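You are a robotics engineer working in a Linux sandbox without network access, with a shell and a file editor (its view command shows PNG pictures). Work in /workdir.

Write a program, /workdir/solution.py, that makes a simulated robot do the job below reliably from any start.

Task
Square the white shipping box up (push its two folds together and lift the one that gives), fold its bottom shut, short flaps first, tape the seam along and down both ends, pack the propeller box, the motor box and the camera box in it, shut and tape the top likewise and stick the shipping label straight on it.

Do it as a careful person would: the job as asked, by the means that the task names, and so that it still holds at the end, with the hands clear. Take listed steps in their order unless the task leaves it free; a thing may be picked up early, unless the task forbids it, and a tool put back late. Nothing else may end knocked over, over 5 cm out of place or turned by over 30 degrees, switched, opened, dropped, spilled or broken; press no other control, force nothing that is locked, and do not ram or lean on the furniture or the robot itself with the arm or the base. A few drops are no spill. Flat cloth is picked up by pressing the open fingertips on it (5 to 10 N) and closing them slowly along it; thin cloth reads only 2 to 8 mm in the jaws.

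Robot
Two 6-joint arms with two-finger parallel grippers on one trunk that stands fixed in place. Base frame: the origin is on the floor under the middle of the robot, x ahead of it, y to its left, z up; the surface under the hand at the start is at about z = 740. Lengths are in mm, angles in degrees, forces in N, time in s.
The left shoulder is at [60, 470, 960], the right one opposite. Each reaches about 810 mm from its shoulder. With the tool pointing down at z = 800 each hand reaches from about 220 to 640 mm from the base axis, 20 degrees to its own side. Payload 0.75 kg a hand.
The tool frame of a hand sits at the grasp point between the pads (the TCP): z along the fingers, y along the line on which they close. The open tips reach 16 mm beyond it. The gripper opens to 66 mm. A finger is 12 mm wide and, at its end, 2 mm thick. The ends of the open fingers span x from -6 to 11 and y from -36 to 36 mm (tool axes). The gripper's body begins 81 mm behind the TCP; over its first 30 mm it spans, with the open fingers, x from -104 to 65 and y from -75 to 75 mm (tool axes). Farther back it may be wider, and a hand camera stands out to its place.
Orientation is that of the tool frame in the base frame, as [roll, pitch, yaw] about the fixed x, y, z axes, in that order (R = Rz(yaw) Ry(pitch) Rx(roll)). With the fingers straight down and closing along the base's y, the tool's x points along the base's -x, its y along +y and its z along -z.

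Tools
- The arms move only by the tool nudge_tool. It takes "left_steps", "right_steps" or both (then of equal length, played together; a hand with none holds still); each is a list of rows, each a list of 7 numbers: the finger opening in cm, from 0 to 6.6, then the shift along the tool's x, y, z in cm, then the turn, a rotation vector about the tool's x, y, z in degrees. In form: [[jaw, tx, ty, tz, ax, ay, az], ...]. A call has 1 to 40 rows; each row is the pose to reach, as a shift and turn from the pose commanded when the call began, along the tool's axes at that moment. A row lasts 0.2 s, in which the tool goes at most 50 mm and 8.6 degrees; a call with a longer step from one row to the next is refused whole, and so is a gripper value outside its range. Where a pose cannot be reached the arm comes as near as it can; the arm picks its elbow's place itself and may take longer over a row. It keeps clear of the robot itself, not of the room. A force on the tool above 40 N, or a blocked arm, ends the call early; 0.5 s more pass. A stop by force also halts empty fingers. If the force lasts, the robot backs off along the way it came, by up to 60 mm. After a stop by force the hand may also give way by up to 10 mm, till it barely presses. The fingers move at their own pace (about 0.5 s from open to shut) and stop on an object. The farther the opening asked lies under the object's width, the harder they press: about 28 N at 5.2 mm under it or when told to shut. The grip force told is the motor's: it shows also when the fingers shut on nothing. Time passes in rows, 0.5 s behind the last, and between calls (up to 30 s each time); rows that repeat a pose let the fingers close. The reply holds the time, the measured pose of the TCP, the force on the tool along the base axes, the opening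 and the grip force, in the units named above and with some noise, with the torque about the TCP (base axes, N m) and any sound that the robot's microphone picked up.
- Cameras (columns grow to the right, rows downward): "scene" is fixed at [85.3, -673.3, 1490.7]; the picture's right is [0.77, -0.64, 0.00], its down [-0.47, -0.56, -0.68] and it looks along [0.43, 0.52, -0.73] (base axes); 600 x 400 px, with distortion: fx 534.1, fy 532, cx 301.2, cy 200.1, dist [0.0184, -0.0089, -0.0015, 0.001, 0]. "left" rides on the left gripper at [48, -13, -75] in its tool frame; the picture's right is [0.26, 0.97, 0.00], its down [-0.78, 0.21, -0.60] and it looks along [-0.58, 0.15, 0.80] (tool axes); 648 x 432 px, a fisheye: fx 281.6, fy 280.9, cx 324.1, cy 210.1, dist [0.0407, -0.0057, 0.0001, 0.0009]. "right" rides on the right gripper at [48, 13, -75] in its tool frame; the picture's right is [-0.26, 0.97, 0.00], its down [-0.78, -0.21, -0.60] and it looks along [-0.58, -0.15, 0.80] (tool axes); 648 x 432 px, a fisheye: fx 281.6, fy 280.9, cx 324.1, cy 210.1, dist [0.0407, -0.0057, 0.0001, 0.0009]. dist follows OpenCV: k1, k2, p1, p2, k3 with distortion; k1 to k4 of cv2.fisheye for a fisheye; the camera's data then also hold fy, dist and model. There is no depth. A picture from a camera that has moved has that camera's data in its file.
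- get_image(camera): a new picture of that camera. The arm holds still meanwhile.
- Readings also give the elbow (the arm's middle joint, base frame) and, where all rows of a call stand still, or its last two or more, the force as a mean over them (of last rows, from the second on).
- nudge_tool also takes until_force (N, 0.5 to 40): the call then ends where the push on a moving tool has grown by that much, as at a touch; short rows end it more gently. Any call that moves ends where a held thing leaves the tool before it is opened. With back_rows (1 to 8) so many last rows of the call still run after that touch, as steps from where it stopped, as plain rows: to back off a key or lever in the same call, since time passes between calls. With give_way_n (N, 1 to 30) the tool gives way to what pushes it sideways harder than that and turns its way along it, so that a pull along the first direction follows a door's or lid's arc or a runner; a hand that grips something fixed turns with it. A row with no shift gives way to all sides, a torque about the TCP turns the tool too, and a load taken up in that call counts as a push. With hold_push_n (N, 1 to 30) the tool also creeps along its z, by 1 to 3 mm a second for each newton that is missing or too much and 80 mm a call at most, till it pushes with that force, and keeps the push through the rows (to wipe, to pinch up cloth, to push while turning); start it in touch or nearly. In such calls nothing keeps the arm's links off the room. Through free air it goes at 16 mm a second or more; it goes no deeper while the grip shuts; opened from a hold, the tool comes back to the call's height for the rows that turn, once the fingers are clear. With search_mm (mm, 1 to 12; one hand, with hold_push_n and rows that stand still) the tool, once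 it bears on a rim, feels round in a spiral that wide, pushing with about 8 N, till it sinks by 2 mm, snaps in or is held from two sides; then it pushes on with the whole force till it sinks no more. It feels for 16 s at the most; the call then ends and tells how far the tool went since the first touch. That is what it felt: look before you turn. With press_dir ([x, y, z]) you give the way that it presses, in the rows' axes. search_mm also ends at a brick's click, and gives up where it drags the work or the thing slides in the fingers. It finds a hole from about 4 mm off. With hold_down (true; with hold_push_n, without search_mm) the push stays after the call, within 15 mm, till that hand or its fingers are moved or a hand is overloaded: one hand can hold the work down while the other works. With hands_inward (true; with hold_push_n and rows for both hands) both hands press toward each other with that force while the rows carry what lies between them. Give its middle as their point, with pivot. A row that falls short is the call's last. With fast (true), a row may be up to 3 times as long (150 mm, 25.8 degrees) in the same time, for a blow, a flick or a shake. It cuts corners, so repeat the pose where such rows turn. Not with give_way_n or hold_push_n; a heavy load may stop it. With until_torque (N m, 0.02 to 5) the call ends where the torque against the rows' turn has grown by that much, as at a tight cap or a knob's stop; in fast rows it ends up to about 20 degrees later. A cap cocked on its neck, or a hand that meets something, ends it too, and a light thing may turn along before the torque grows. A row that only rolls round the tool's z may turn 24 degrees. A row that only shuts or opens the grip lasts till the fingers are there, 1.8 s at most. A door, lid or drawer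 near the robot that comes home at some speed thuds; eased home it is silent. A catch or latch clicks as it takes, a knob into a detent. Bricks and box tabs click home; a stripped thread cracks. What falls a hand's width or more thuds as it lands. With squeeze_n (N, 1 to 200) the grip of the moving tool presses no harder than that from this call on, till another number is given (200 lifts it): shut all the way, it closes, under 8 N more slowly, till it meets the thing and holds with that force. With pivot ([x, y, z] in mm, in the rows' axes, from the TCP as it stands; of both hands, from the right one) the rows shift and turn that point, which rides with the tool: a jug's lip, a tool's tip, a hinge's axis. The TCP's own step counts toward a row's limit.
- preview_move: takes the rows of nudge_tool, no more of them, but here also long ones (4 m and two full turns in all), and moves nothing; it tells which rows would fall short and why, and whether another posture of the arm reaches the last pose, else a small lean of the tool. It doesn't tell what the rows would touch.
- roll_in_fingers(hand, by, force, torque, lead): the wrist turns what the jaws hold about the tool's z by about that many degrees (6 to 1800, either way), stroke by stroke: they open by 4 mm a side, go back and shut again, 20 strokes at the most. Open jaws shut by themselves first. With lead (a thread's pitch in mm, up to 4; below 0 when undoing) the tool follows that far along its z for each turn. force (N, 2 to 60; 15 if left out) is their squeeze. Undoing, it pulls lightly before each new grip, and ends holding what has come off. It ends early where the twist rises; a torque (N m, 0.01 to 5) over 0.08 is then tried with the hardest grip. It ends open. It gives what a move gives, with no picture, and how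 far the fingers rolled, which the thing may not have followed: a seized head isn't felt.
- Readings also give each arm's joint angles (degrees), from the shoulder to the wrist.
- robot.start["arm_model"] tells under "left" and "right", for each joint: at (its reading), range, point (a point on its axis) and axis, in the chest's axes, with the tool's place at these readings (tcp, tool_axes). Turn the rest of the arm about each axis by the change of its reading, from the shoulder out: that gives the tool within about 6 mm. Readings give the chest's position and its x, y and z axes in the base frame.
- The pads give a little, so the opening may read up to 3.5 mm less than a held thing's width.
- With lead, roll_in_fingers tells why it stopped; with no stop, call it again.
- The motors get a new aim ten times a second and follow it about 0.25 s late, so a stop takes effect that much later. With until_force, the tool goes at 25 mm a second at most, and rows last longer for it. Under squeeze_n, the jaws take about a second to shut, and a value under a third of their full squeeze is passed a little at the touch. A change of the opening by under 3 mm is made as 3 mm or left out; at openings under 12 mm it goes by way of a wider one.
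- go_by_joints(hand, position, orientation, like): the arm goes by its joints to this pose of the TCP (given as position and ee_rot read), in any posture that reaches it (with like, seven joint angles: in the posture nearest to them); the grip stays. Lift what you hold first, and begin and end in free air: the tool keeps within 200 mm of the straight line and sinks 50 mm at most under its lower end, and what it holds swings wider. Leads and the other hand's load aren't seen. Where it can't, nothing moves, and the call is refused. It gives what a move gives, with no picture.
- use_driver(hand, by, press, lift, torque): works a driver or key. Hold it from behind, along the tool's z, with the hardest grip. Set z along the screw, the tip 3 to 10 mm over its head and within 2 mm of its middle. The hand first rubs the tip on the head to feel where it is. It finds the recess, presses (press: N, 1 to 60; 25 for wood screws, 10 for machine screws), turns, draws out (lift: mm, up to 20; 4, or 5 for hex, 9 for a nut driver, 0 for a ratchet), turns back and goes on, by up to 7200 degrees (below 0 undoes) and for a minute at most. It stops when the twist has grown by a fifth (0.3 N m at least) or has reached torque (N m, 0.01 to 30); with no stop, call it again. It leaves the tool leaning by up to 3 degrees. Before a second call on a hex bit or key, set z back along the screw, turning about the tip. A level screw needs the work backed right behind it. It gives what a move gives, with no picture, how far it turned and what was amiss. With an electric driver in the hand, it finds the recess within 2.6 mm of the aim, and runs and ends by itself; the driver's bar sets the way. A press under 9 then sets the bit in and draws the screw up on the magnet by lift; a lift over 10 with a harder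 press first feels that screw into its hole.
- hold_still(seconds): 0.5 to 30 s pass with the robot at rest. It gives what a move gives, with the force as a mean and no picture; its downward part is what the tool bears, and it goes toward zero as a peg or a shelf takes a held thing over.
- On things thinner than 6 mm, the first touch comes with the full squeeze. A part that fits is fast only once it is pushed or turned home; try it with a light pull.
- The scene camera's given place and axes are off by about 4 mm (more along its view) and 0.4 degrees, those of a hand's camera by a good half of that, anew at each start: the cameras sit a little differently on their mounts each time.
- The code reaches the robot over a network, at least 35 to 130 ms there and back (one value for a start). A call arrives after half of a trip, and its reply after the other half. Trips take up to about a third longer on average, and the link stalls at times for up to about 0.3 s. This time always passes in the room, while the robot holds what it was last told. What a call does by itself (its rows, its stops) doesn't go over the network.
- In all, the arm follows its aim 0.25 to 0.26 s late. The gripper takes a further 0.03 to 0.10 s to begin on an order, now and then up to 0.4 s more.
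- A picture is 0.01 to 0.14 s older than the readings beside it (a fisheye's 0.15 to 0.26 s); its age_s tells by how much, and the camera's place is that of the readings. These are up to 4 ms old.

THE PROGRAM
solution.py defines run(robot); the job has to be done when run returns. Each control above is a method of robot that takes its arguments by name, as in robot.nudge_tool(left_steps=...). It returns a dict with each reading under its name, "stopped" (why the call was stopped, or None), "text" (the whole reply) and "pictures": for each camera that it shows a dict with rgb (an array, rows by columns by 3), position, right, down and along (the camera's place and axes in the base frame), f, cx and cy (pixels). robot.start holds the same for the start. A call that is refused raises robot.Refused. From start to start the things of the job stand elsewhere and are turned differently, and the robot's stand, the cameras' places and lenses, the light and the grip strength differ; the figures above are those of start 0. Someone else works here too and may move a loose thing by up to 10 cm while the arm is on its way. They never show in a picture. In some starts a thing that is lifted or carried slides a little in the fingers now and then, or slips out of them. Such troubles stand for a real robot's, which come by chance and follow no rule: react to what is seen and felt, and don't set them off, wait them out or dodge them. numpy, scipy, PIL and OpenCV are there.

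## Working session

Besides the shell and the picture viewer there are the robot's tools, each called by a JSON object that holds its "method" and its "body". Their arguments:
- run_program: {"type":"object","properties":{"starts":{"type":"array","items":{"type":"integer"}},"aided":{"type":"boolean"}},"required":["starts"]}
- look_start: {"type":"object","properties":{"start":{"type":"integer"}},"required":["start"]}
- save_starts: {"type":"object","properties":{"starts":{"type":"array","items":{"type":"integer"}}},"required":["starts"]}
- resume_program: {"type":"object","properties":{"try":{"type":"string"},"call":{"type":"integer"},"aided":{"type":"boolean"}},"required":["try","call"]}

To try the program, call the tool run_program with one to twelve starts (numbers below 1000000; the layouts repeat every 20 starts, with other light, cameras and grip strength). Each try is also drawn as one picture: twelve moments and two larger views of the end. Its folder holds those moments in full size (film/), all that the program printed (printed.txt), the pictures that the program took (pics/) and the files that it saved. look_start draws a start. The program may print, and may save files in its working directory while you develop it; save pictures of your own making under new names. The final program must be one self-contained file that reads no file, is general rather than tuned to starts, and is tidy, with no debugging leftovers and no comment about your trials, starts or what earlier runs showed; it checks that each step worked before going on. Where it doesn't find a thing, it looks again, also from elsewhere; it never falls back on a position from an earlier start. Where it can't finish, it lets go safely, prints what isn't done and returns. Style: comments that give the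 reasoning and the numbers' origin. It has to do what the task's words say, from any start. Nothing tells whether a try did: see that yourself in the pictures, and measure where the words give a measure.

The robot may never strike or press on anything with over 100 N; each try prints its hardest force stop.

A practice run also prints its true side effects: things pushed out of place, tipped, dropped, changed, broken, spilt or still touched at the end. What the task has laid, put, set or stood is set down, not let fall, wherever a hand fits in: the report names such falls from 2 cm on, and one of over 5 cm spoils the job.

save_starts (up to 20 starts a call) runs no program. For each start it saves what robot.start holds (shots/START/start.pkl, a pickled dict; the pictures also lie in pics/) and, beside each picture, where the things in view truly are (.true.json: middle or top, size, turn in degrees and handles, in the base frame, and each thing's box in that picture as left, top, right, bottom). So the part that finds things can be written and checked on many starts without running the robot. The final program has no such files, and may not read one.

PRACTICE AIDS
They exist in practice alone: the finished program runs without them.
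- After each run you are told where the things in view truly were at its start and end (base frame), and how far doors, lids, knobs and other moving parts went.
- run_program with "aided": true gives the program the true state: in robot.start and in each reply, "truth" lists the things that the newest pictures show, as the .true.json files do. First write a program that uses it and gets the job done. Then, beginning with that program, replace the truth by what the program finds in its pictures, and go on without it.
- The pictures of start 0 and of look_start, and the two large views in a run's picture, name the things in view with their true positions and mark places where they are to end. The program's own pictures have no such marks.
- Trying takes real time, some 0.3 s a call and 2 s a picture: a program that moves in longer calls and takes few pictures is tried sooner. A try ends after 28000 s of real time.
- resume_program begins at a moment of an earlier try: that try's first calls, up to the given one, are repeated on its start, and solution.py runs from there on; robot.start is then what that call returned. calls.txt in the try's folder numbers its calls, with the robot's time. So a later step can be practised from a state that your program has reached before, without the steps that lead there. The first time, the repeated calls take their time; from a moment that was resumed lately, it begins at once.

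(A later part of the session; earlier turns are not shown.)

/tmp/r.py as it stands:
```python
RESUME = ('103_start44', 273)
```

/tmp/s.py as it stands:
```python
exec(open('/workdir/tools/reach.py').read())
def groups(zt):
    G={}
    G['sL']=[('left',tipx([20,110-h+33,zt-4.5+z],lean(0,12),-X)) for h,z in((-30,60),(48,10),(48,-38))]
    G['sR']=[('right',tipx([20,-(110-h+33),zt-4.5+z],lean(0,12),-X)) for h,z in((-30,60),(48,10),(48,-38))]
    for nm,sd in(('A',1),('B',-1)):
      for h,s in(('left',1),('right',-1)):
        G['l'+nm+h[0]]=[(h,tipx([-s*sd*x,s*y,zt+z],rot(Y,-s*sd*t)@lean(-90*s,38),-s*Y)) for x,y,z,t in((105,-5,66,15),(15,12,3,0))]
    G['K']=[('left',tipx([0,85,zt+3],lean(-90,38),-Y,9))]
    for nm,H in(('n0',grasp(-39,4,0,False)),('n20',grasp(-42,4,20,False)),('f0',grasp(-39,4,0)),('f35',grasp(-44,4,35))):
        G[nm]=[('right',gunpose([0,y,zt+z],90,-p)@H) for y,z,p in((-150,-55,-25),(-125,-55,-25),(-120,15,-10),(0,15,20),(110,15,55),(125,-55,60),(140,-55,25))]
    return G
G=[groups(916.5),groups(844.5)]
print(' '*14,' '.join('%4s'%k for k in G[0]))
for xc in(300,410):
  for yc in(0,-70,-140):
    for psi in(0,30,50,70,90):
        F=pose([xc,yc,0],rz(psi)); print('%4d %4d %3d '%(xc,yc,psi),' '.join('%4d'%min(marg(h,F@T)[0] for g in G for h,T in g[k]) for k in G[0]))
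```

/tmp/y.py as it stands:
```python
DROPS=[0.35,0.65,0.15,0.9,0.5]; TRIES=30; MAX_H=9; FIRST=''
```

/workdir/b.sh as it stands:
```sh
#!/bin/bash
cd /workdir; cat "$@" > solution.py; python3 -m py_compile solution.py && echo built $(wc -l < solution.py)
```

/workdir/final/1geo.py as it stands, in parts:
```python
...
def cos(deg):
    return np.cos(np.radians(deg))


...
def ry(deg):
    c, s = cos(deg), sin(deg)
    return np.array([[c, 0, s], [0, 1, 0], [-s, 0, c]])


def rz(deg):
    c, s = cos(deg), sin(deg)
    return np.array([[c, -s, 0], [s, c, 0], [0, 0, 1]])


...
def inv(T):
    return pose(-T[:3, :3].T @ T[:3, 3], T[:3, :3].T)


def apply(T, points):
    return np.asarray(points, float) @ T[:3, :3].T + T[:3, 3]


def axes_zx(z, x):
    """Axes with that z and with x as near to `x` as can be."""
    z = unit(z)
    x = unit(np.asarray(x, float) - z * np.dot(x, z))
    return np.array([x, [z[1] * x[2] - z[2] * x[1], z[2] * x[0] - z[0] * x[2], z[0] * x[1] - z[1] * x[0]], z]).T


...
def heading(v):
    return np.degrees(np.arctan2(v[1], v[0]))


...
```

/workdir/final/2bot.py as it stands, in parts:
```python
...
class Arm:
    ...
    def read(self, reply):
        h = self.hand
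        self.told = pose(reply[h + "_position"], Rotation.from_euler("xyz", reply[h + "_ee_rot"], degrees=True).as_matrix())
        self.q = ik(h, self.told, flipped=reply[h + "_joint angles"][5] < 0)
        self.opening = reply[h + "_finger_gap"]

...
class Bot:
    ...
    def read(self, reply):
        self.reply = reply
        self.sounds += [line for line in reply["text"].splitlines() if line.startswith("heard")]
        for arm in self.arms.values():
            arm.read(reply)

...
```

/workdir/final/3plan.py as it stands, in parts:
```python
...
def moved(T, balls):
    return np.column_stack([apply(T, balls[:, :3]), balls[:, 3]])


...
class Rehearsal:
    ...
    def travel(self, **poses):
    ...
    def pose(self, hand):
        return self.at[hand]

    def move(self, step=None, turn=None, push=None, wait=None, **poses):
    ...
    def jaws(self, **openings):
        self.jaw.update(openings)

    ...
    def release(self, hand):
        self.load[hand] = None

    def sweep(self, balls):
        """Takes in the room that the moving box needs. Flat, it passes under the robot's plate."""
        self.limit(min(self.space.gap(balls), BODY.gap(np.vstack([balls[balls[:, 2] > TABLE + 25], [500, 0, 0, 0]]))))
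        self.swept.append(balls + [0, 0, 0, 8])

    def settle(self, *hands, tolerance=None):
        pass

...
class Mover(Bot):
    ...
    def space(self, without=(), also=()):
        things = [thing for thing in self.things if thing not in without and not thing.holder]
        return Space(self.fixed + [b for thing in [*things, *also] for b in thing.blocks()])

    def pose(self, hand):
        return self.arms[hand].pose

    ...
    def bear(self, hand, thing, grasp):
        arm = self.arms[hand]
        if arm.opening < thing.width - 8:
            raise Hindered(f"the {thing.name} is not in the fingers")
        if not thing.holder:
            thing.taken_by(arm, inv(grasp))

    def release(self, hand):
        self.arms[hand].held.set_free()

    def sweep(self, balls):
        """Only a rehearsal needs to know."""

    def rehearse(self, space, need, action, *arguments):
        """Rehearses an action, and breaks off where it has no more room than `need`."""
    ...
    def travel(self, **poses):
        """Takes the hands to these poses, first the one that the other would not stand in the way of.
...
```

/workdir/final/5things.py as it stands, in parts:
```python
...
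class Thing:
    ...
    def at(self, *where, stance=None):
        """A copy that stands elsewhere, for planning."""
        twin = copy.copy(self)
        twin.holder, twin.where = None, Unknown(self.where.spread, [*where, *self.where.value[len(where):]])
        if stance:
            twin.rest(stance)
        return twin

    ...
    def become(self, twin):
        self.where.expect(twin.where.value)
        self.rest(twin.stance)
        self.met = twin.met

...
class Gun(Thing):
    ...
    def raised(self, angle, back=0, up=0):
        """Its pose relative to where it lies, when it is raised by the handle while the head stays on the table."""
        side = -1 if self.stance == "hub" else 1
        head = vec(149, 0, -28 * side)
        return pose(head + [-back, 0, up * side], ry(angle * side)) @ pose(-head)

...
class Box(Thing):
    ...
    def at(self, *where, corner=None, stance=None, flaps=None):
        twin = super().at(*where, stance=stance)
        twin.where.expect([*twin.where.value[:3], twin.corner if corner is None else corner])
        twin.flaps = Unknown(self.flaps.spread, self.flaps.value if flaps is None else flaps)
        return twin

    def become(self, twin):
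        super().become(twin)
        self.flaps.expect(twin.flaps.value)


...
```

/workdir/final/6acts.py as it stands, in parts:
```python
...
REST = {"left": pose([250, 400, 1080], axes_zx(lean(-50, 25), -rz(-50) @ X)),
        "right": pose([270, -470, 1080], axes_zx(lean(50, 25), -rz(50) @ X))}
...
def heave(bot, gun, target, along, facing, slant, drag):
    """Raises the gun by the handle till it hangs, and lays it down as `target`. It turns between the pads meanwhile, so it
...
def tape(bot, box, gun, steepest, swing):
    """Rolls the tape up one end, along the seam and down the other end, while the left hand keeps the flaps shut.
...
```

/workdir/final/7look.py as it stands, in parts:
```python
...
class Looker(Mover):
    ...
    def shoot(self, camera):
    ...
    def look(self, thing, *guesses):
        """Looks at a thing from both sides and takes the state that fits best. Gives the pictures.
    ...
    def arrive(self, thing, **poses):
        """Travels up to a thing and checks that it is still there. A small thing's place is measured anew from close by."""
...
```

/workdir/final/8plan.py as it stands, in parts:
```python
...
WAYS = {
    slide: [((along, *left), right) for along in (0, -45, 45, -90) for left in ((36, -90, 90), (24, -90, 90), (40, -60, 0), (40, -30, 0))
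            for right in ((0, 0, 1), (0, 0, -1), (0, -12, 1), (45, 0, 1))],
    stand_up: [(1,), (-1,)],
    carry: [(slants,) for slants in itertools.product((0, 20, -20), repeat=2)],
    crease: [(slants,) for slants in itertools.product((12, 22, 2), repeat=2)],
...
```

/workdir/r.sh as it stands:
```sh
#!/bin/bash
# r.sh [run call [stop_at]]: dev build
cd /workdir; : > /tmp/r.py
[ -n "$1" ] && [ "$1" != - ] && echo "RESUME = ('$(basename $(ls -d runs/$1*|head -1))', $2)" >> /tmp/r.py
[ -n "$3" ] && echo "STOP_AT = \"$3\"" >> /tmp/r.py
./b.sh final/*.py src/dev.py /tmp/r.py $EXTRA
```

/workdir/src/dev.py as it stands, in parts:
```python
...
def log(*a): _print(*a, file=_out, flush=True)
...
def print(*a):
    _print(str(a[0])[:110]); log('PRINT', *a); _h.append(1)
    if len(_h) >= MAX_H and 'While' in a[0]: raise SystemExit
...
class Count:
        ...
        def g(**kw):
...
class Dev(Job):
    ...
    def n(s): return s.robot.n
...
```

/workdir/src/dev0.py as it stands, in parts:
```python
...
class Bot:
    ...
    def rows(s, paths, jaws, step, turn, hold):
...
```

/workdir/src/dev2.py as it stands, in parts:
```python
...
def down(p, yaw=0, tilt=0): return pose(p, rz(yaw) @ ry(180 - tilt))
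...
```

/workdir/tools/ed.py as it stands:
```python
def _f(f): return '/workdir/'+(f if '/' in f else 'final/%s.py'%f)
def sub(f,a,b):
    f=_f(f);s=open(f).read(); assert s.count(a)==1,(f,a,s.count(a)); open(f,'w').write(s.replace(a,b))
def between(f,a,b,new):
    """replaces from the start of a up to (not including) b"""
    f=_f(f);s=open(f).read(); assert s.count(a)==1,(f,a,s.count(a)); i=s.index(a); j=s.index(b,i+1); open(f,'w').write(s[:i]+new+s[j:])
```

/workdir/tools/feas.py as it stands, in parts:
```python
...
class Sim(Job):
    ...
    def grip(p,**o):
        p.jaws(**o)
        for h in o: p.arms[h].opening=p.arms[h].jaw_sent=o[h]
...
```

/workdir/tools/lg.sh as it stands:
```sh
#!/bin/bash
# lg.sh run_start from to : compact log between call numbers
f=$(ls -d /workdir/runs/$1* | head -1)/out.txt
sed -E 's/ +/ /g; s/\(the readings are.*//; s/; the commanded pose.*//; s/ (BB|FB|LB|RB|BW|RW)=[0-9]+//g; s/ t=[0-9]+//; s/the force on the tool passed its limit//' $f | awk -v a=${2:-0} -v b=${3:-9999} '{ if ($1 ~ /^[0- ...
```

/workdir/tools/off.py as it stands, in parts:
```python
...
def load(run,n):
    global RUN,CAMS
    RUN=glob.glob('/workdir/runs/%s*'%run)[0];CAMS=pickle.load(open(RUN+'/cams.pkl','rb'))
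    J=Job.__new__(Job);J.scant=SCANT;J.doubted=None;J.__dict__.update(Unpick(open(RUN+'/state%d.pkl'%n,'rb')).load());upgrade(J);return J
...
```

{"method": "resume_program", "body": {"try": "103_start44", "call": 273, "aided": true}}

```text
start 44: the program ran to its end; ended at 762 s after 140 calls; force stops 0; side effects: parcel gun on the floor; picture: runs/111_start44/film.png
truly, at the start (base frame, mm): white shipping box middle [436.0, -221.0, 742.0], turned -79.0 degrees; propeller box middle [444.0, -9.0, 755.0], turned -91.0 degrees; white shipping box inside top [392.0, -229.0, 818.0], turned -79.0 degrees; motor box middle [323.0, -36.0, 760.0], turned -28.0 degrees; camera box middle [382.0, 144.0, 757.0], turned -2.0 degrees; shipping label middle [527.0, 34.0, 815.0], turned -80.0 degrees; white shipping box back bottom flap middle [376.0, -384.0, 751.0], turned to 0.0 degrees (shut 90.0, open 0.0); white shipping box back wall middle [464.0, -368.0, 751.0], turned to 178.0 degrees (shut 90.0, open 0.0); white shipping box right bottom flap middle [387.0, -418.0, 744.0], turned to -0.0 degrees (shut 90.0, open 0.0); label feeder middle [553.0, 38.0, 777.0], turned -80.0 degrees; white shipping box front bottom flap middle [349.0, -237.0, 742.0], turned to 0.0 degrees (shut 90.0, open 0.0); white shipping box right wall middle [470.0, -403.0, 744.0], turned to 2.0 degrees (shut 90.0, open 0.0); white shipping box left bottom flap middle [346.0, -202.0, 748.0], turned to 0.0 degrees (shut 90.0, open 0.0); white shipping box left wall middle [430.0, -186.0, 748.0], turned to 2.0 degrees (shut 90.0, open 0.0); white shipping box back top flap middle [551.0, -352.0, 751.0], turned to 0.0 degrees (shut 90.0, open 0.0); white shipping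 box right top flap middle [554.0, -387.0, 744.0], turned to -0.0 degrees (shut 90.0, open 0.0)
truly, at the end (base frame, mm): white shipping box middle [321.0, -119.0, 866.0], turned -37.0 degrees; camera box middle [382.0, 144.0, 757.0], turned -2.0 degrees; shipping label middle [527.0, 34.0, 815.0], turned -80.0 degrees; white shipping box front bottom flap middle [338.0, -97.0, 944.0], turned to 46.2 degrees (shut 90.0, open 0.0); white shipping box right bottom flap middle [430.0, -103.0, 913.0], turned to 91.0 degrees (shut 90.0, open 0.0); white shipping box left wall middle [282.0, 8.0, 866.0], turned to 87.4 degrees (shut 90.0, open 0.0); white shipping box right wall middle [459.0, -127.0, 866.0], turned to 87.4 degrees (shut 90.0, open 0.0)
truly, parts that move: white shipping box back bottom flap turns from 90 (shut) to 0 (open) degrees: 0 at the start, 0 to 46.4 on the way, 46.4 at the end; white shipping box back wall turns from 90 (shut) to 0 (open) degrees: 178 at the start, 92.6 to 178 on the way, 92.6 at the end; white shipping box right bottom flap turns from 90 (shut) to 0 (open) degrees: -0 at the start, -0 to 91 on the way, 91 at the end; white shipping box front bottom flap turns from 90 (shut) to 0 (open) degrees: 0 at the start, 0 to 46.3 on the way, 46.2 at the end; white shipping box right wall turns from 90 (shut) to 0 (open) degrees: 2 at the start, 2 to 87.4 on the way, 87.4 at the end; white shipping box left bottom flap turns from 90 (shut) to 0 (open) degrees: 0 at the start, 0 to 90.7 on the way, 90.7 at the end; white shipping box left wall turns from 90 (shut) to 0 (open) degrees: 2 at the start, 2 to 87.4 on the way, 87.4 at the end; white shipping box back top flap turns from 90 (shut) to 0 (open) degrees: 0 at the start, -0.8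 to 0 on the way, -0.7 at the end
While trying to tape the bottom: the tape gun has left the fingers.
While trying to tape the bottom: the tape gun has left the fingers.
While trying to tape the bottom: the tape gun has left the fingers.
Giving up: cannot find the tape gun. Not done: lay the tape gun ready; tape the bottom; turn the box over; ben
```

```bash
cd /workdir && W=150 tools/lg.sh 111_start44 | grep -v "look on flaps" | head -70
```

```text
STEP 273 tape the bottom cpu=0
 273 pick tape g room 39 ()
 DROP from [ 468.5 -515.9 954.8] x [ 30.5 45.2 -83.8] z [-7.7 88.9 45.1]
PRINT While trying to tape the bottom: the tape gun has left the fingers.
 299 look tape gun [ 428.8 -672.6 769. ] 27.6 met 0.66 | off [0.8 5.4 0. ] yaw 26.0 tilt 0
STEP 299 tape the bottom cpu=5
 299 pick tape g room 31 ()
 call 313 STOP stopped in row 7 (right hand): the held thing left the tool
PRINT While trying to tape the bottom: the tape gun has left the fingers.
 326 look tape gun [ 431. -683.2 769. ] 29.0 met 0.72 | off [0. 5.8 0. ] yaw 28.0 tilt 0
STEP 326 tape the bottom cpu=6
 326 pick tape g room 20 ()
 DROP from [ 502.2 -363.4 974.2] x [-11.1 38.2 -91.7] z [-96.2 18.9 19.6]
PRINT While trying to tape the bottom: the tape gun has left the fingers.
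 356 look tape gun hub [ 523.1 -298.3 767. ] 103.6 met 0.62 | off [-0.9 3.7 0. ] yaw 105.0 tilt 176
STEP 356 lay the tape gun ready cpu=8
 356 heave tape g room -0 (-80, -1, 0, 200)
 heave room -0
 1 right stretch [ 601. -525. 1018.]
 33 right q5 [ 601. -525. 1018.] [ -5. 47. 23. -2. 110. -18.]
 heard 369:thud
PRINT Giving up: cannot find the tape gun. Not done: lay the tape gun ready; tape the bottom; turn the box over; bend the long top flaps out; pack the
END 413 cpu=20
```

```bash
cd /workdir && sed -n '82,104p' runs/111_start44/calls.txt | cut -c1-150; ls runs/111_start44/film runs/111_start44/pics | grep png | tr '\n' ' ' | cut -c1-1500; cat src/watch.py
```

```text
82 137.0 s get_image
83 143.3 s nudge_tool
84 144.7 s nudge_tool
85 149.7 s nudge_tool
86 149.8 s get_image
87 149.9 s get_image
88 151.4 s nudge_tool
89 152.2 s nudge_tool
90 153.2 s nudge_tool
91 154.0 s nudge_tool
92 154.8 s nudge_tool
93 155.6 s nudge_tool
94 157.6 s nudge_tool
95 158.5 s nudge_tool
96 159.3 s nudge_tool
97 160.1 s nudge_tool
98 161.0 s nudge_tool
99 161.8 s nudge_tool
100 163.7 s nudge_tool
101 163.8 s get_image
102 166.0 s nudge_tool
103 166.1 s get_image
104 175.4 s nudge_tool
00_484s.png 01_526s.png 02_528s.png 03_548s.png 04_574s.png 05_592s.png 06_625s.png 07_632s.png 08_641s.png 09_709s.png 10_746s.png 11_762s.png 316_right.png 321_right.png 322_scene.png 326_right.png 336_scene.png 337_left.png 338_right.png 341_scene.png 342_left.png 343_right.png 347_right.png 348_scene.png 356_right.png 363_scene.png 364_left.png 365_right.png 368_scene.png 369_left.png 370_right.png 374_right.png 375_scene.png 384_right.png 394_scene.png 395_left.png 396_right.png 399_scene.png 400_left.png 401_right.png 405_right.png 406_scene.png 419_scene.png 420_left.png 421_right.png 425_left.png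 427_left.png 429_left.png 431_left.png 433_left.png 435_left.png 437_left.png 440_left.png 443_right.png 445_right.png 447_right.png 449_right.png 451_right.png 453_right.png 456_right.png 458_scene.png 


# dev: after every move within the watched actions, take pictures and log the truth of the box
WATCH, CAMS_ = (), ('scene', 'left', 'right')
_do, _move = Dev.do, Dev.move
def do_(s, action, thing, *a, **k):
    s.watching = action.__name__ in WATCH
    try: _do(s, action, thing, *a, **k)
    finally: s.watching = False
def move_(s, **k):
    r = _move(s, **k)
    if getattr(s, 'watching', False):
        n = s.n()
        for c in CAMS_: s.shoot(c)
        t = s.robot.truth.get(WATCH_THING); 
        log('    w', n, *['%s %s d%s' % (h[0], s.arms[h].pose[:3, 3].round(), (s.arms[h].pose - s.arms[h].goal)[:3, 3].round()) for h in HANDS if h in k], {k: t.get(k) for k in ('centre', 'yaw', 'tilt')} if t and t['n'] > n else '')
    return r
WATCH_THING = 'white shipping box'
Dev.do, Dev.move = do_, move_
```

```bash
cd /workdir && head -3 runs/111_start44/calls.txt; sed -n '76,112p' runs/111_start44/calls.txt | awk '{printf "%s:%s%s ", $1,$2,substr($4,1,1)}'; cat > src/scan_heave.py <<'EOF'


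# dev: turns the gun over and back with the heave
MAX_H = 6
_follow = Dev.follow
def follow_(s, rows, push=None, wait=1):
    if not getattr(s, 'watching', False) or len(rows.get('right', [])) < 8 or s.arms['right'].opening > 30: return _follow(s, rows, push, wait)
    r = rows['right']
    for k in range(0, len(r), 6):
        _follow(s, {'right': r[k:k + 6]}, push, wait); s.shoot('right'); t = s.robot.truth['blue tape gun']; a = s.arms['right']
        log('    w', s.n(), a.pose[:3, 3].round(), 'gap', a.opening, t['centre'], t.get('yaw'), t.get('tilt'), 'dist %.0f' % np.linalg.norm(apply(a.pose, [3.5, 0, 8]) - t['centre']), '' if t['n'] == s.n() else 'old')
Dev.follow = follow_
def tape_seam_(s):
    for there, way in PLAN:
        t = s.gun.at(*there[:3], stance=there[3]); s.handling = s.gun
        log('heave', there, way, 'room %.0f' % s.rehearse(s.space([s.gun]), -99, heave, s.gun, t, *way).room)
        s.watching = True
        try: heave(s, s.gun, t, *way)
        finally: s.watching = False; log(s.robot.heard)
        s.gun.become(t); s.look(s.gun)
    raise SystemExit
Dev.tape_seam = tape_seam_
EOF
cat > /tmp/o4.py <<'EOF'
exec(open('/workdir/tools/off.py').read())
J=load('103_start44',273);g=J.gun
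for w in (400,-500,20,'hub'),(400,-500,60,'hub'),(500,-500,180,'hub'):
    t=g.at(*w[:3],stance=w[3]);print(w,[(way,round(r)) for way in WAYS[heave] if (r:=J.rehearse(J.space([g]),0,heave,g,t,*way).room)>0])
    u=g.at(380,-540,10);print('  ',[(way,round(r)) for way in WAYS[heave] if (r:=J.rehearse(J.space([g]),0,heave,t,u,*way).room)>0 and way[2]==0])
EOF
python3 /tmp/o4.py
```

```text
1 0.8 s go_by_joints
2 1.6 s go_by_joints
3 5.1 s nudge_tool
76:131.7n 77:134.3n 78:135.3n 79:136.7n 80:136.8g 81:136.9g 82:137.0g 83:143.3n 84:144.7n 85:149.7n 86:149.8g 87:149.9g 88:151.4n 89:152.2n 90:153.2n 91:154.0n 92:154.8n 93:155.6n 94:157.6n 95:158.5n 96:159.3n 97:160.1n 98:161.0n 99:161.8n 100:163.7n 101:163.8g 102:166.0n 103:166.1g 104:175.4n 105:179.8n 106:179.9g 107:181.4n 108:183.0n 109:184.4n 110:186.2n 111:188.2n 112:189.3n (400, -500, 20, 'hub') [((-120, -1, 0, 100), 6), ((-120, 1, 0, 100), 11), ((-120, -1, 25, 100), 6), ((-120, 1, 25, 100), 11), ((-120, -1, -25, 100), 6), ((-120, 1, -25, 100), 11), ((-120, -1, 0, 200), 15), ((-120, 1, 0, 200), 24), ((-120, -1, 25, 200), 15), ((-120, 1, 25, 200), 18), ((-120, -1, -25, 200), 15), ((-120, 1, -25, 200), 24), ((-80, -1, 0, 100), 14), ((-80, 1, 0, 100), 30), ((-80, -1, 25, 100), 14), ((-80, 1, 25, 100), 25), ((-80, -1, -25, 100), 14), ((-80, 1, -25, 100), 30), ((-80, -1, 0, 200), 14), ((-80, 1, 0, 200), 42), ((-80, -1, 25, 200), 14), ((-80, 1, 25, 200), 25), ((-80, -1, -25, 200), 14), ((-80, 1, -25, 200), 42)]
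   [((-120, -1, 0, 0), 15), ((-120, 1, 0, 0), 14), ((-120, -1, 0, 100), 18), ((-120, 1, 0, 100), 14), ((-120, -1, 0, 200), 18), ((-120, 1, 0, 200), 14), ((-80, -1, 0, 0), 14), ((-80, 1, 0, 0), 18), ((-80, -1, 0, 100), 26), ((-80, 1, 0, 100), 18), ((-80, -1, 0, 200), 37), ((-80, 1, 0, 200), 18)]
(400, -500, 60, 'hub') [((-120, -1, 0, 100), 6), ((-120, 1, 0, 100), 11), ((-120, -1, 25, 100), 6), ((-120, 1, 25, 100), 11), ((-120, -1, -25, 100), 6), ((-120, 1, -25, 100), 11), ((-120, -1, 0, 200), 63), ((-120, 1, 0, 200), 56), ((-120, -1, 25, 200), 56), ((-120, 1, 25, 200), 18), ((-120, -1, -25, 200), 63), ((-120, 1, -25, 200), 64), ((-80, -1, 0, 100), 25), ((-80, 1, 0, 100), 30), ((-80, -1, 25, 100), 25), ((-80, 1, 25, 100), 25), ((-80, -1, -25, 100), 25), ((-80, 1, -25, 100), 30), ((-80, -1, 0, 200), 69), ((-80, 1, 0, 200), 68), ((-80, -1, 25, 200), 64), ((-80, 1, 25, 200), 25), ((-80, -1, -25, 200), 69), ((-80, 1, -25, 200), 69)]
   [((-120, -1, 0, 0), 18), ((-120, 1, 0, 0), 14), ((-120, -1, 0, 100), 18), ((-120, 1, 0, 100), 14), ((-120, -1, 0, 200), 18), ((-120, 1, 0, 200), 14), ((-80, -1, 0, 0), 37), ((-80, 1, 0, 0), 18), ((-80, -1, 0, 100), 37), ((-80, 1, 0, 100), 18), ((-80, -1, 0, 200), 37), ((-80, 1, 0, 200), 18)]
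(500, -500, 180, 'hub') [((-120, -1, 0, 100), 6), ((-120, -1, 25, 100), 6), ((-120, -1, -25, 100), 6), ((-120, -1, 0, 200), 32), ((-120, -1, 25, 200), 32), ((-120, -1, -25, 200), 32), ((-80, -1, 0, 100), 25), ((-80, -1, 25, 100), 25), ((-80, -1, -25, 100), 25), ((-80, -1, 0, 200), 60), ((-80, -1, 25, 200), 60), ((-80, -1, -25, 200), 60)]
   [((-120, -1, 0, 0), 18), ((-120, -1, 0, 100), 18), ((-120, -1, 0, 200), 18), ((-80, -1, 0, 0), 37), ((-80, -1, 0, 100), 37), ((-80, -1, 0, 200), 37)]
```

```bash
cd /workdir && sed -n '356,378p' runs/111_start44/calls.txt | awk '{printf "%s:%s%s ", $1,$2,substr($4,1,1)}'; echo "PLAN=[((400,-500,60,'hub'),(-120,-1,0,200)),((380,-540,10,'plate'),(-120,-1,0,0)),((400,-500,60,'hub'),(-80,-1,0,100)),((380,-540,10,'plate'),(-80,-1,0,200))]" > /tmp/y.py; EXTRA="src/scan_heave.py /tmp/y.py" ./r.sh 103_start44 273
```

```text
356:632.2g 357:633.9n 358:635.3n 359:641.1n 360:641.2g 361:641.4g 362:642.2n 363:644.6n 364:646.0n 365:651.2n 366:655.6n 367:657.2n 368:663.6n 369:665.0n 370:667.1n 371:670.5n 372:671.5n 373:673.0n 374:673.0g 375:673.1g 376:673.2g 377:677.4n 378:680.2n built 2560
```

{"method": "resume_program", "body": {"try": "103_start44", "call": 273, "aided": true}}

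```text
start 44: the program ran to its end; ended at 1116 s after 303 calls; force stops 4, the hardest at 56 N; side effects: none; picture: runs/112_start44/film.png
truly, at the start (base frame, mm): white shipping box middle [436.0, -221.0, 742.0], turned -79.0 degrees; propeller box middle [444.0, -9.0, 755.0], turned -91.0 degrees; white shipping box inside top [392.0, -229.0, 818.0], turned -79.0 degrees; motor box middle [323.0, -36.0, 760.0], turned -28.0 degrees; camera box middle [382.0, 144.0, 757.0], turned -2.0 degrees; shipping label middle [527.0, 34.0, 815.0], turned -80.0 degrees; white shipping box back bottom flap middle [376.0, -384.0, 751.0], turned to 0.0 degrees (shut 90.0, open 0.0); white shipping box back wall middle [464.0, -368.0, 751.0], turned to 178.0 degrees (shut 90.0, open 0.0); white shipping box right bottom flap middle [387.0, -418.0, 744.0], turned to -0.0 degrees (shut 90.0, open 0.0); label feeder middle [553.0, 38.0, 777.0], turned -80.0 degrees; white shipping box front bottom flap middle [349.0, -237.0, 742.0], turned to 0.0 degrees (shut 90.0, open 0.0); white shipping box right wall middle [470.0, -403.0, 744.0], turned to 2.0 degrees (shut 90.0, open 0.0); white shipping box left bottom flap middle [346.0, -202.0, 748.0], turned to 0.0 degrees (shut 90.0, open 0.0); white shipping box left wall middle [430.0, -186.0, 748.0], turned to 2.0 degrees (shut 90.0, open 0.0); white shipping box back top flap middle [551.0, -352.0, 751.0], turned to 0.0 degrees (shut 90.0, open 0.0); white shipping box right top flap middle [554.0, -387.0, 744.0], turned to -0.0 degrees (shut 90.0, open 0.0)
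truly, at the end (base frame, mm): white shipping box middle [328.0, -124.0, 866.0], turned -36.0 degrees; motor box middle [492.0, 277.0, 760.0], turned 0.0 degrees; camera box middle [382.0, 144.0, 757.0], turned -2.0 degrees; shipping label middle [527.0, 34.0, 815.0], turned -80.0 degrees; blue tape gun middle [304.0, -526.0, 827.0], turned 151.0 degrees; white shipping box right wall middle [467.0, -129.0, 866.0], turned to 87.4 degrees (shut 90.0, open 0.0); white shipping box right top flap middle [466.0, -129.0, 782.0], turned to -0.0 degrees (shut 90.0, open 0.0); white shipping box right bottom flap middle [436.0, -105.0, 913.0], turned to 91.0 degrees (shut 90.0, open 0.0); white shipping box front top flap middle [329.0, -124.0, 778.0], turned to 1.7 degrees (shut 90.0, open 0.0); green clip-in battery middle [430.0, 447.0, 754.0], turned -90.0 degrees; white shipping box front bottom flap middle [344.0, -102.0, 944.0], turned to 46.3 degrees (shut 90.0, open 0.0); top plate middle [433.0, 540.0, 747.0], turned -90.0 degrees; speed controller deck middle [375.0, 660.0, 752.0], turned -90.0 degrees
truly, parts that move: white shipping box back bottom flap turns from 90 (shut) to 0 (open) degrees: 0 at the start, 0 to 46.4 on the way, 46.4 at the end; white shipping box back wall turns from 90 (shut) to 0 (open) degrees: 178 at the start, 92.6 to 178 on the way, 92.6 at the end; white shipping box right bottom flap turns from 90 (shut) to 0 (open) degrees: -0 at the start, -0 to 91 on the way, 91 at the end; white shipping box front bottom flap turns from 90 (shut) to 0 (open) degrees: 0 at the start, 0 to 46.3 on the way, 46.3 at the end; white shipping box right wall turns from 90 (shut) to 0 (open) degrees: 2 at the start, 2 to 87.4 on the way, 87.4 at the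 end; white shipping box left bottom flap turns from 90 (shut) to 0 (open) degrees: 0 at the start, 0 to 90.7 on the way, 90.7 at the end; white shipping box left wall turns from 90 (shut) to 0 (open) degrees: 2 at the start, 2 to 87.4 on the way, 87.4 at the end; white shipping box back top flap turns from 90 (shut) to 0 (open) degrees: 0 at the start, -0.8 to 0 on the way, -0.8 at the end
While trying to tape the bottom: stopped in row 4 (right hand): the force on the tool passed its limit at 48 N
While trying to tape the bottom: the tape gun has been moved.
While trying to tape the bottom: the tape gun has been moved.
While trying to tape the bottom: the tape gun has been moved.
While trying to tape the bottom: the tape gun has been moved.
While trying to tape the bottom: the tape gun has been moved.
```

```bash
cd /workdir && W=150 tools/lg.sh 112_start44 | grep -v "look on flaps" | head -70
```

```text
STEP 273 tape the bottom cpu=0
heave (400, -500, 60, 'hub') (-120, -1, 0, 200) room 63
 w 282 [ 338. -733. 850.] gap 21.8 [446.0, -699.0, 808.0] 10.0 16 dist 122 
 w 284 [ 358. -730. 928.] gap 21.8 [448.0, -699.0, 849.0] 10.0 36 dist 122 
 w 286 [ 385. -725. 994.] gap 21.8 [440.0, -700.0, 881.0] 10.0 59 dist 122 
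 w 288 [ 423. -718. 1042.] gap 21.8 [453.0, -698.0, 917.0] 9.0 72 dist 123 
 w 290 [ 423. -718. 1055.] gap 21.8 [453.0, -698.0, 930.0] 10.0 72 dist 123 
 w 292 [ 434. -638. 1056.] gap 21.8 [471.0, -634.0, 932.0] -16.0 73 dist 123 
 w 294 [ 441. -551. 1057.] gap 21.8 [476.0, -566.0, 933.0] -46.0 73 dist 123 
 w 296 [ 452. -472. 1061.] gap 21.8 [475.0, -502.0, 936.0] -77.0 73 dist 124 
 w 298 [ 461. -392. 1063.] gap 21.8 [471.0, -418.0, 934.0] -107.0 80 dist 125 
 w 300 [ 465. -354. 1065.] gap 21.8 [470.0, -382.0, 935.0] -119.0 80 dist 126 
 w 303 [ 431. -413. 1023.] gap 21.8 [436.0, -438.0, 894.0] -122.0 81 dist 125 
 w 305 [ 397. -470. 1004.] gap 28.4 [375.0, -484.0, 878.0] -172.0 79 dist 122 
 w 307 [ 375. -521. 970.] gap 39.1 [335.0, -519.0, 851.0] 170.0 81 dist 118 
 call 308 STOP stopped in row 5 (right hand):  at 40 N 
 w 311 [ 352. -561. 916.] gap 66.0 [302.0, -525.0, 827.0] 149.0 90 dist 102 
 call 312 STOP stopped in row 2 (right hand):  at 56 N 
 call 314 STOP stopped in row 3 (right hand):  at 49 N 
 call 316 STOP stopped in row 4 (right hand):  at 48 N 
[]
PRINT While trying to tape the bottom: stopped in row 4 (right hand):  at 48 N 
STEP 363 tape the bottom cpu=12
heave (400, -500, 60, 'hub') (-120, -1, 0, 200) room 63
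[]
PRINT While trying to tape the bottom: the tape gun has been moved.
STEP 415 tape the bottom cpu=24
heave (400, -500, 60, 'hub') (-120, -1, 0, 200) room 63
[]
PRINT While trying to tape the bottom: the tape gun has been moved.
STEP 467 tape the bottom cpu=36
heave (400, -500, 60, 'hub') (-120, -1, 0, 200) room 63
[]
PRINT While trying to tape the bottom: the tape gun has been moved.
STEP 519 tape the bottom cpu=50
heave (400, -500, 60, 'hub') (-120, -1, 0, 200) room 63
[]
PRINT While trying to tape the bottom: the tape gun has been moved.
STEP 571 tape the bottom cpu=63
heave (400, -500, 60, 'hub') (-120, -1, 0, 200) room 63
[]
PRINT While trying to tape the bottom: the tape gun has been moved.
END 576 cpu=63
```

```bash
cd /workdir && python3 - <<'EOF'
exec(open('/workdir/tools/ed.py').read())
between('6acts','def heave(','def tape(','''def heave(bot, gun, target, along, facing, slant, drag):
    """Raises the gun by the handle till it hangs, and lays it down as `target`. It turns between the pads meanwhile, so it
    can change sides. The head is dragged by `drag` if the arm does not reach over it.

    The pads' friction holds the hanging gun some 15 degrees off plumb. It has to lean the new way before it touches down.
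    """
    def at_handle(lying, angle, slant=0, drag=0, up=0):
        frame = lying.frame()
        R = rz(heading(frame[:, 0])) @ ry(-slant) @ axes_zx(-Z, facing * np.sign(frame[2, 2]) * X)
        T = frame @ lying.raised(angle, drag * (1 - cos(angle)))
        bot.sweep(moved(T, gun.own_balls))
        return pose(apply(T, [along, -17, 0]) + up * Z - R @ [3.5, 0, 8], R)

    bot.jaws(right=44)
    bot.travel(left=REST["left"])
    bot.arrive(gun, right=at_handle(gun, 0, slant, up=75))
    bot.settle("right")
    bot.move(right=at_handle(gun, 0, slant), step=10)
    bot.grip(right=0)
    bot.move(right=[at_handle(gun, 75 * s, slant * (1 - s), drag, 40 * (s == 1)) for s in np.linspace(0.1, 1, 10)], step=15)
    if target:
        bot.bear("right", gun, inv(gun.frame() @ gun.raised(75)) @ at_handle(gun, 75))
        bot.travel(right=at_handle(target, 75, up=40))
        bot.move(right=at_handle(target, 75, 42, up=40))
        bot.release("right")
        bot.move(right=[at_handle(target, 75 * s, 20 + 22 * s) for s in np.linspace(1, 0, 10)], step=15)
        bot.grip(right=44)
        bot.move(right=at_handle(target, 0, 20, up=70), step=12)


''')
EOF
sed -i 's/if (r:=J.rehearse(J.space(\[g\]),0,heave,g,t,\*way).room)>0\]/if (r:=J.rehearse(J.space([g]),0,heave,g,t,*way).room)>0 and way[2]==0]/' /tmp/o4.py; python3 /tmp/o4.py | tr -d ' '
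```

```text
(400,-500,20,'hub')[((-120,1,0,100),5),((-120,1,0,200),5),((-80,1,0,0),1),((-80,1,0,100),15),((-80,1,0,200),15)]
[((-80,-1,0,0),20),((-80,-1,0,100),21),((-80,-1,0,200),21)]
(400,-500,60,'hub')[((-120,-1,0,100),29),((-120,1,0,100),41),((-120,-1,0,200),29),((-120,1,0,200),56),((-80,1,0,0),1),((-80,-1,0,100),49),((-80,1,0,100),54),((-80,-1,0,200),49),((-80,1,0,200),64)]
[((-80,-1,0,0),21),((-80,-1,0,100),21),((-80,-1,0,200),21)]
(500,-500,180,'hub')[]
[((-80,-1,0,0),21),((-80,-1,0,100),21),((-80,-1,0,200),21)]
```

```bash
cd /workdir && echo "MAX_H=1; PLAN=[((400,-500,60,'hub'),(-120,-1,0,200)),((380,-540,10,'plate'),(-80,-1,0,0)),((400,-500,60,'hub'),(-80,1,0,100)),((400,-540,10,'plate'),(-120,-1,0,200))]" > /tmp/y.py; EXTRA="src/scan_heave.py /tmp/y.py" ./r.sh 103_start44 273
```

```text
built 2563
```

{"method": "resume_program", "body": {"try": "103_start44", "call": 273, "aided": true}}

```text
start 44: the program ran to its end; ended at 516 s after 25 calls; force stops 0; side effects: none; picture: runs/113_start44/film.png
truly, at the start (base frame, mm): white shipping box middle [436.0, -221.0, 742.0], turned -79.0 degrees; propeller box middle [444.0, -9.0, 755.0], turned -91.0 degrees; white shipping box inside top [392.0, -229.0, 818.0], turned -79.0 degrees; motor box middle [323.0, -36.0, 760.0], turned -28.0 degrees; camera box middle [382.0, 144.0, 757.0], turned -2.0 degrees; shipping label middle [527.0, 34.0, 815.0], turned -80.0 degrees; white shipping box back bottom flap middle [376.0, -384.0, 751.0], turned to 0.0 degrees (shut 90.0, open 0.0); white shipping box back wall middle [464.0, -368.0, 751.0], turned to 178.0 degrees (shut 90.0, open 0.0); white shipping box right bottom flap middle [387.0, -418.0, 744.0], turned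 to -0.0 degrees (shut 90.0, open 0.0); label feeder middle [553.0, 38.0, 777.0], turned -80.0 degrees; white shipping box front bottom flap middle [349.0, -237.0, 742.0], turned to 0.0 degrees (shut 90.0, open 0.0); white shipping box right wall middle [470.0, -403.0, 744.0], turned to 2.0 degrees (shut 90.0, open 0.0); white shipping box left bottom flap middle [346.0, -202.0, 748.0], turned to 0.0 degrees (shut 90.0, open 0.0); white shipping box left wall middle [430.0, -186.0, 748.0], turned to 2.0 degrees (shut 90.0, open 0.0); white shipping box back top flap middle [551.0, -352.0, 751.0], turned to 0.0 degrees (shut 90.0, open 0.0); white shipping box right top flap middle [554.0, -387.0, 744.0], turned to -0.0 degrees (shut 90.0, open 0.0)
truly, at the end (base frame, mm): white shipping box middle [328.0, -124.0, 866.0], turned -36.0 degrees; propeller box middle [353.0, 281.0, 755.0], turned 1.0 degrees; motor box middle [492.0, 277.0, 760.0], turned 0.0 degrees; camera box middle [382.0, 144.0, 757.0], turned -2.0 degrees; shipping label middle [527.0, 34.0, 815.0], turned -80.0 degrees; blue tape gun middle [563.0, -539.0, 767.0], turned -167.0 degrees; nose camera middle [331.0, 480.0, 750.0], turned -90.0 degrees; purple flight controller middle [330.0, 550.0, 745.0], turned -90.0 degrees; green clip-in battery middle [430.0, 447.0, 754.0], turned -90.0 degrees; white shipping box right bottom flap middle [436.0, -105.0, 913.0], turned to 91.0 degrees (shut 90.0, open 0.0); white shipping box front bottom flap middle [344.0, -102.0, 944.0], turned to 46.3 degrees (shut 90.0, open 0.0); white shipping box right wall middle [467.0, -129.0, 866.0], turned to 87.4 degrees (shut 90.0, open 0.0); top plate middle [433.0, 540.0, 747.0], turned -90.0 degrees; white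 shipping box right top flap middle [466.0, -129.0, 782.0], turned to -0.0 degrees (shut 90.0, open 0.0); speed controller deck middle [375.0, 660.0, 752.0], turned -90.0 degrees
truly, parts that move: white shipping box back bottom flap turns from 90 (shut) to 0 (open) degrees: 0 at the start, 0 to 46.4 on the way, 46.4 at the end; white shipping box back wall turns from 90 (shut) to 0 (open) degrees: 178 at the start, 92.6 to 178 on the way, 92.6 at the end; white shipping box right bottom flap turns from 90 (shut) to 0 (open) degrees: -0 at the start, -0 to 91 on the way, 91 at the end; white shipping box front bottom flap turns from 90 (shut) to 0 (open) degrees: 0 at the start, 0 to 46.3 on the way, 46.3 at the end; white shipping box right wall turns from 90 (shut) to 0 (open) degrees: 2 at the start, 2 to 87.4 on the way, 87.4 at the end; white shipping box left bottom flap turns from 90 (shut) to 0 (open) degrees: 0 at the start, 0 to 90.7 on the way, 90.7 at the end; white shipping box left wall turns from 90 (shut) to 0 (open) degrees: 2 at the start, 2 to 87.4 on the way, 87.4 at the end; white shipping box back top flap turns from 90 (shut) to 0 (open) degrees: 0 at the start, -0.8 to 0 on the way, -0.8 at the end
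While trying to tape the bottom: the tape gun has left the fingers.
```

```bash
cd /workdir && W=150 tools/lg.sh 113_start44 | grep -v "look on flaps" | sed 's/\.0//g' | head -90
```

```text
STEP 273 tape the bottom cpu=0
heave (400, -500, 60, 'hub') (-120, -1, 0, 200) room 29
 w 282 [ 336. -733. 843.] gap 21.8 [446, -698, 805] 10 15 dist 122 
 w 284 [ 351. -730. 904.] gap 21.8 [450, -697, 837] 10 29 dist 123 
 w 286 [ 376. -726. 975.] gap 21.8 [446, -698, 872] 10 51 dist 123 
 w 288 [ 399. -723. 1029.] gap 21.8 [425, -703, 902] 10 74 dist 125 
 w 290 [ 405. -722. 1053.] gap 21.8 [431, -701, 927] 11 74 dist 124 
 w 292 [ 411. -653. 1054.] gap 21.8 [447, -648, 928] -16 74 dist 124 
 w 294 [ 417. -584. 1054.] gap 21.8 [451, -597, 928] -44 74 dist 125 
 w 296 [ 422. -519. 1056.] gap 21.8 [446, -547, 929] -74 74 dist 126 
 call 297 STOP stopped in row 6 (right hand): the held thing left the tool
[]
PRINT While trying to tape the bottom: the tape gun has left the fingers.
END 298 cpu=1
```

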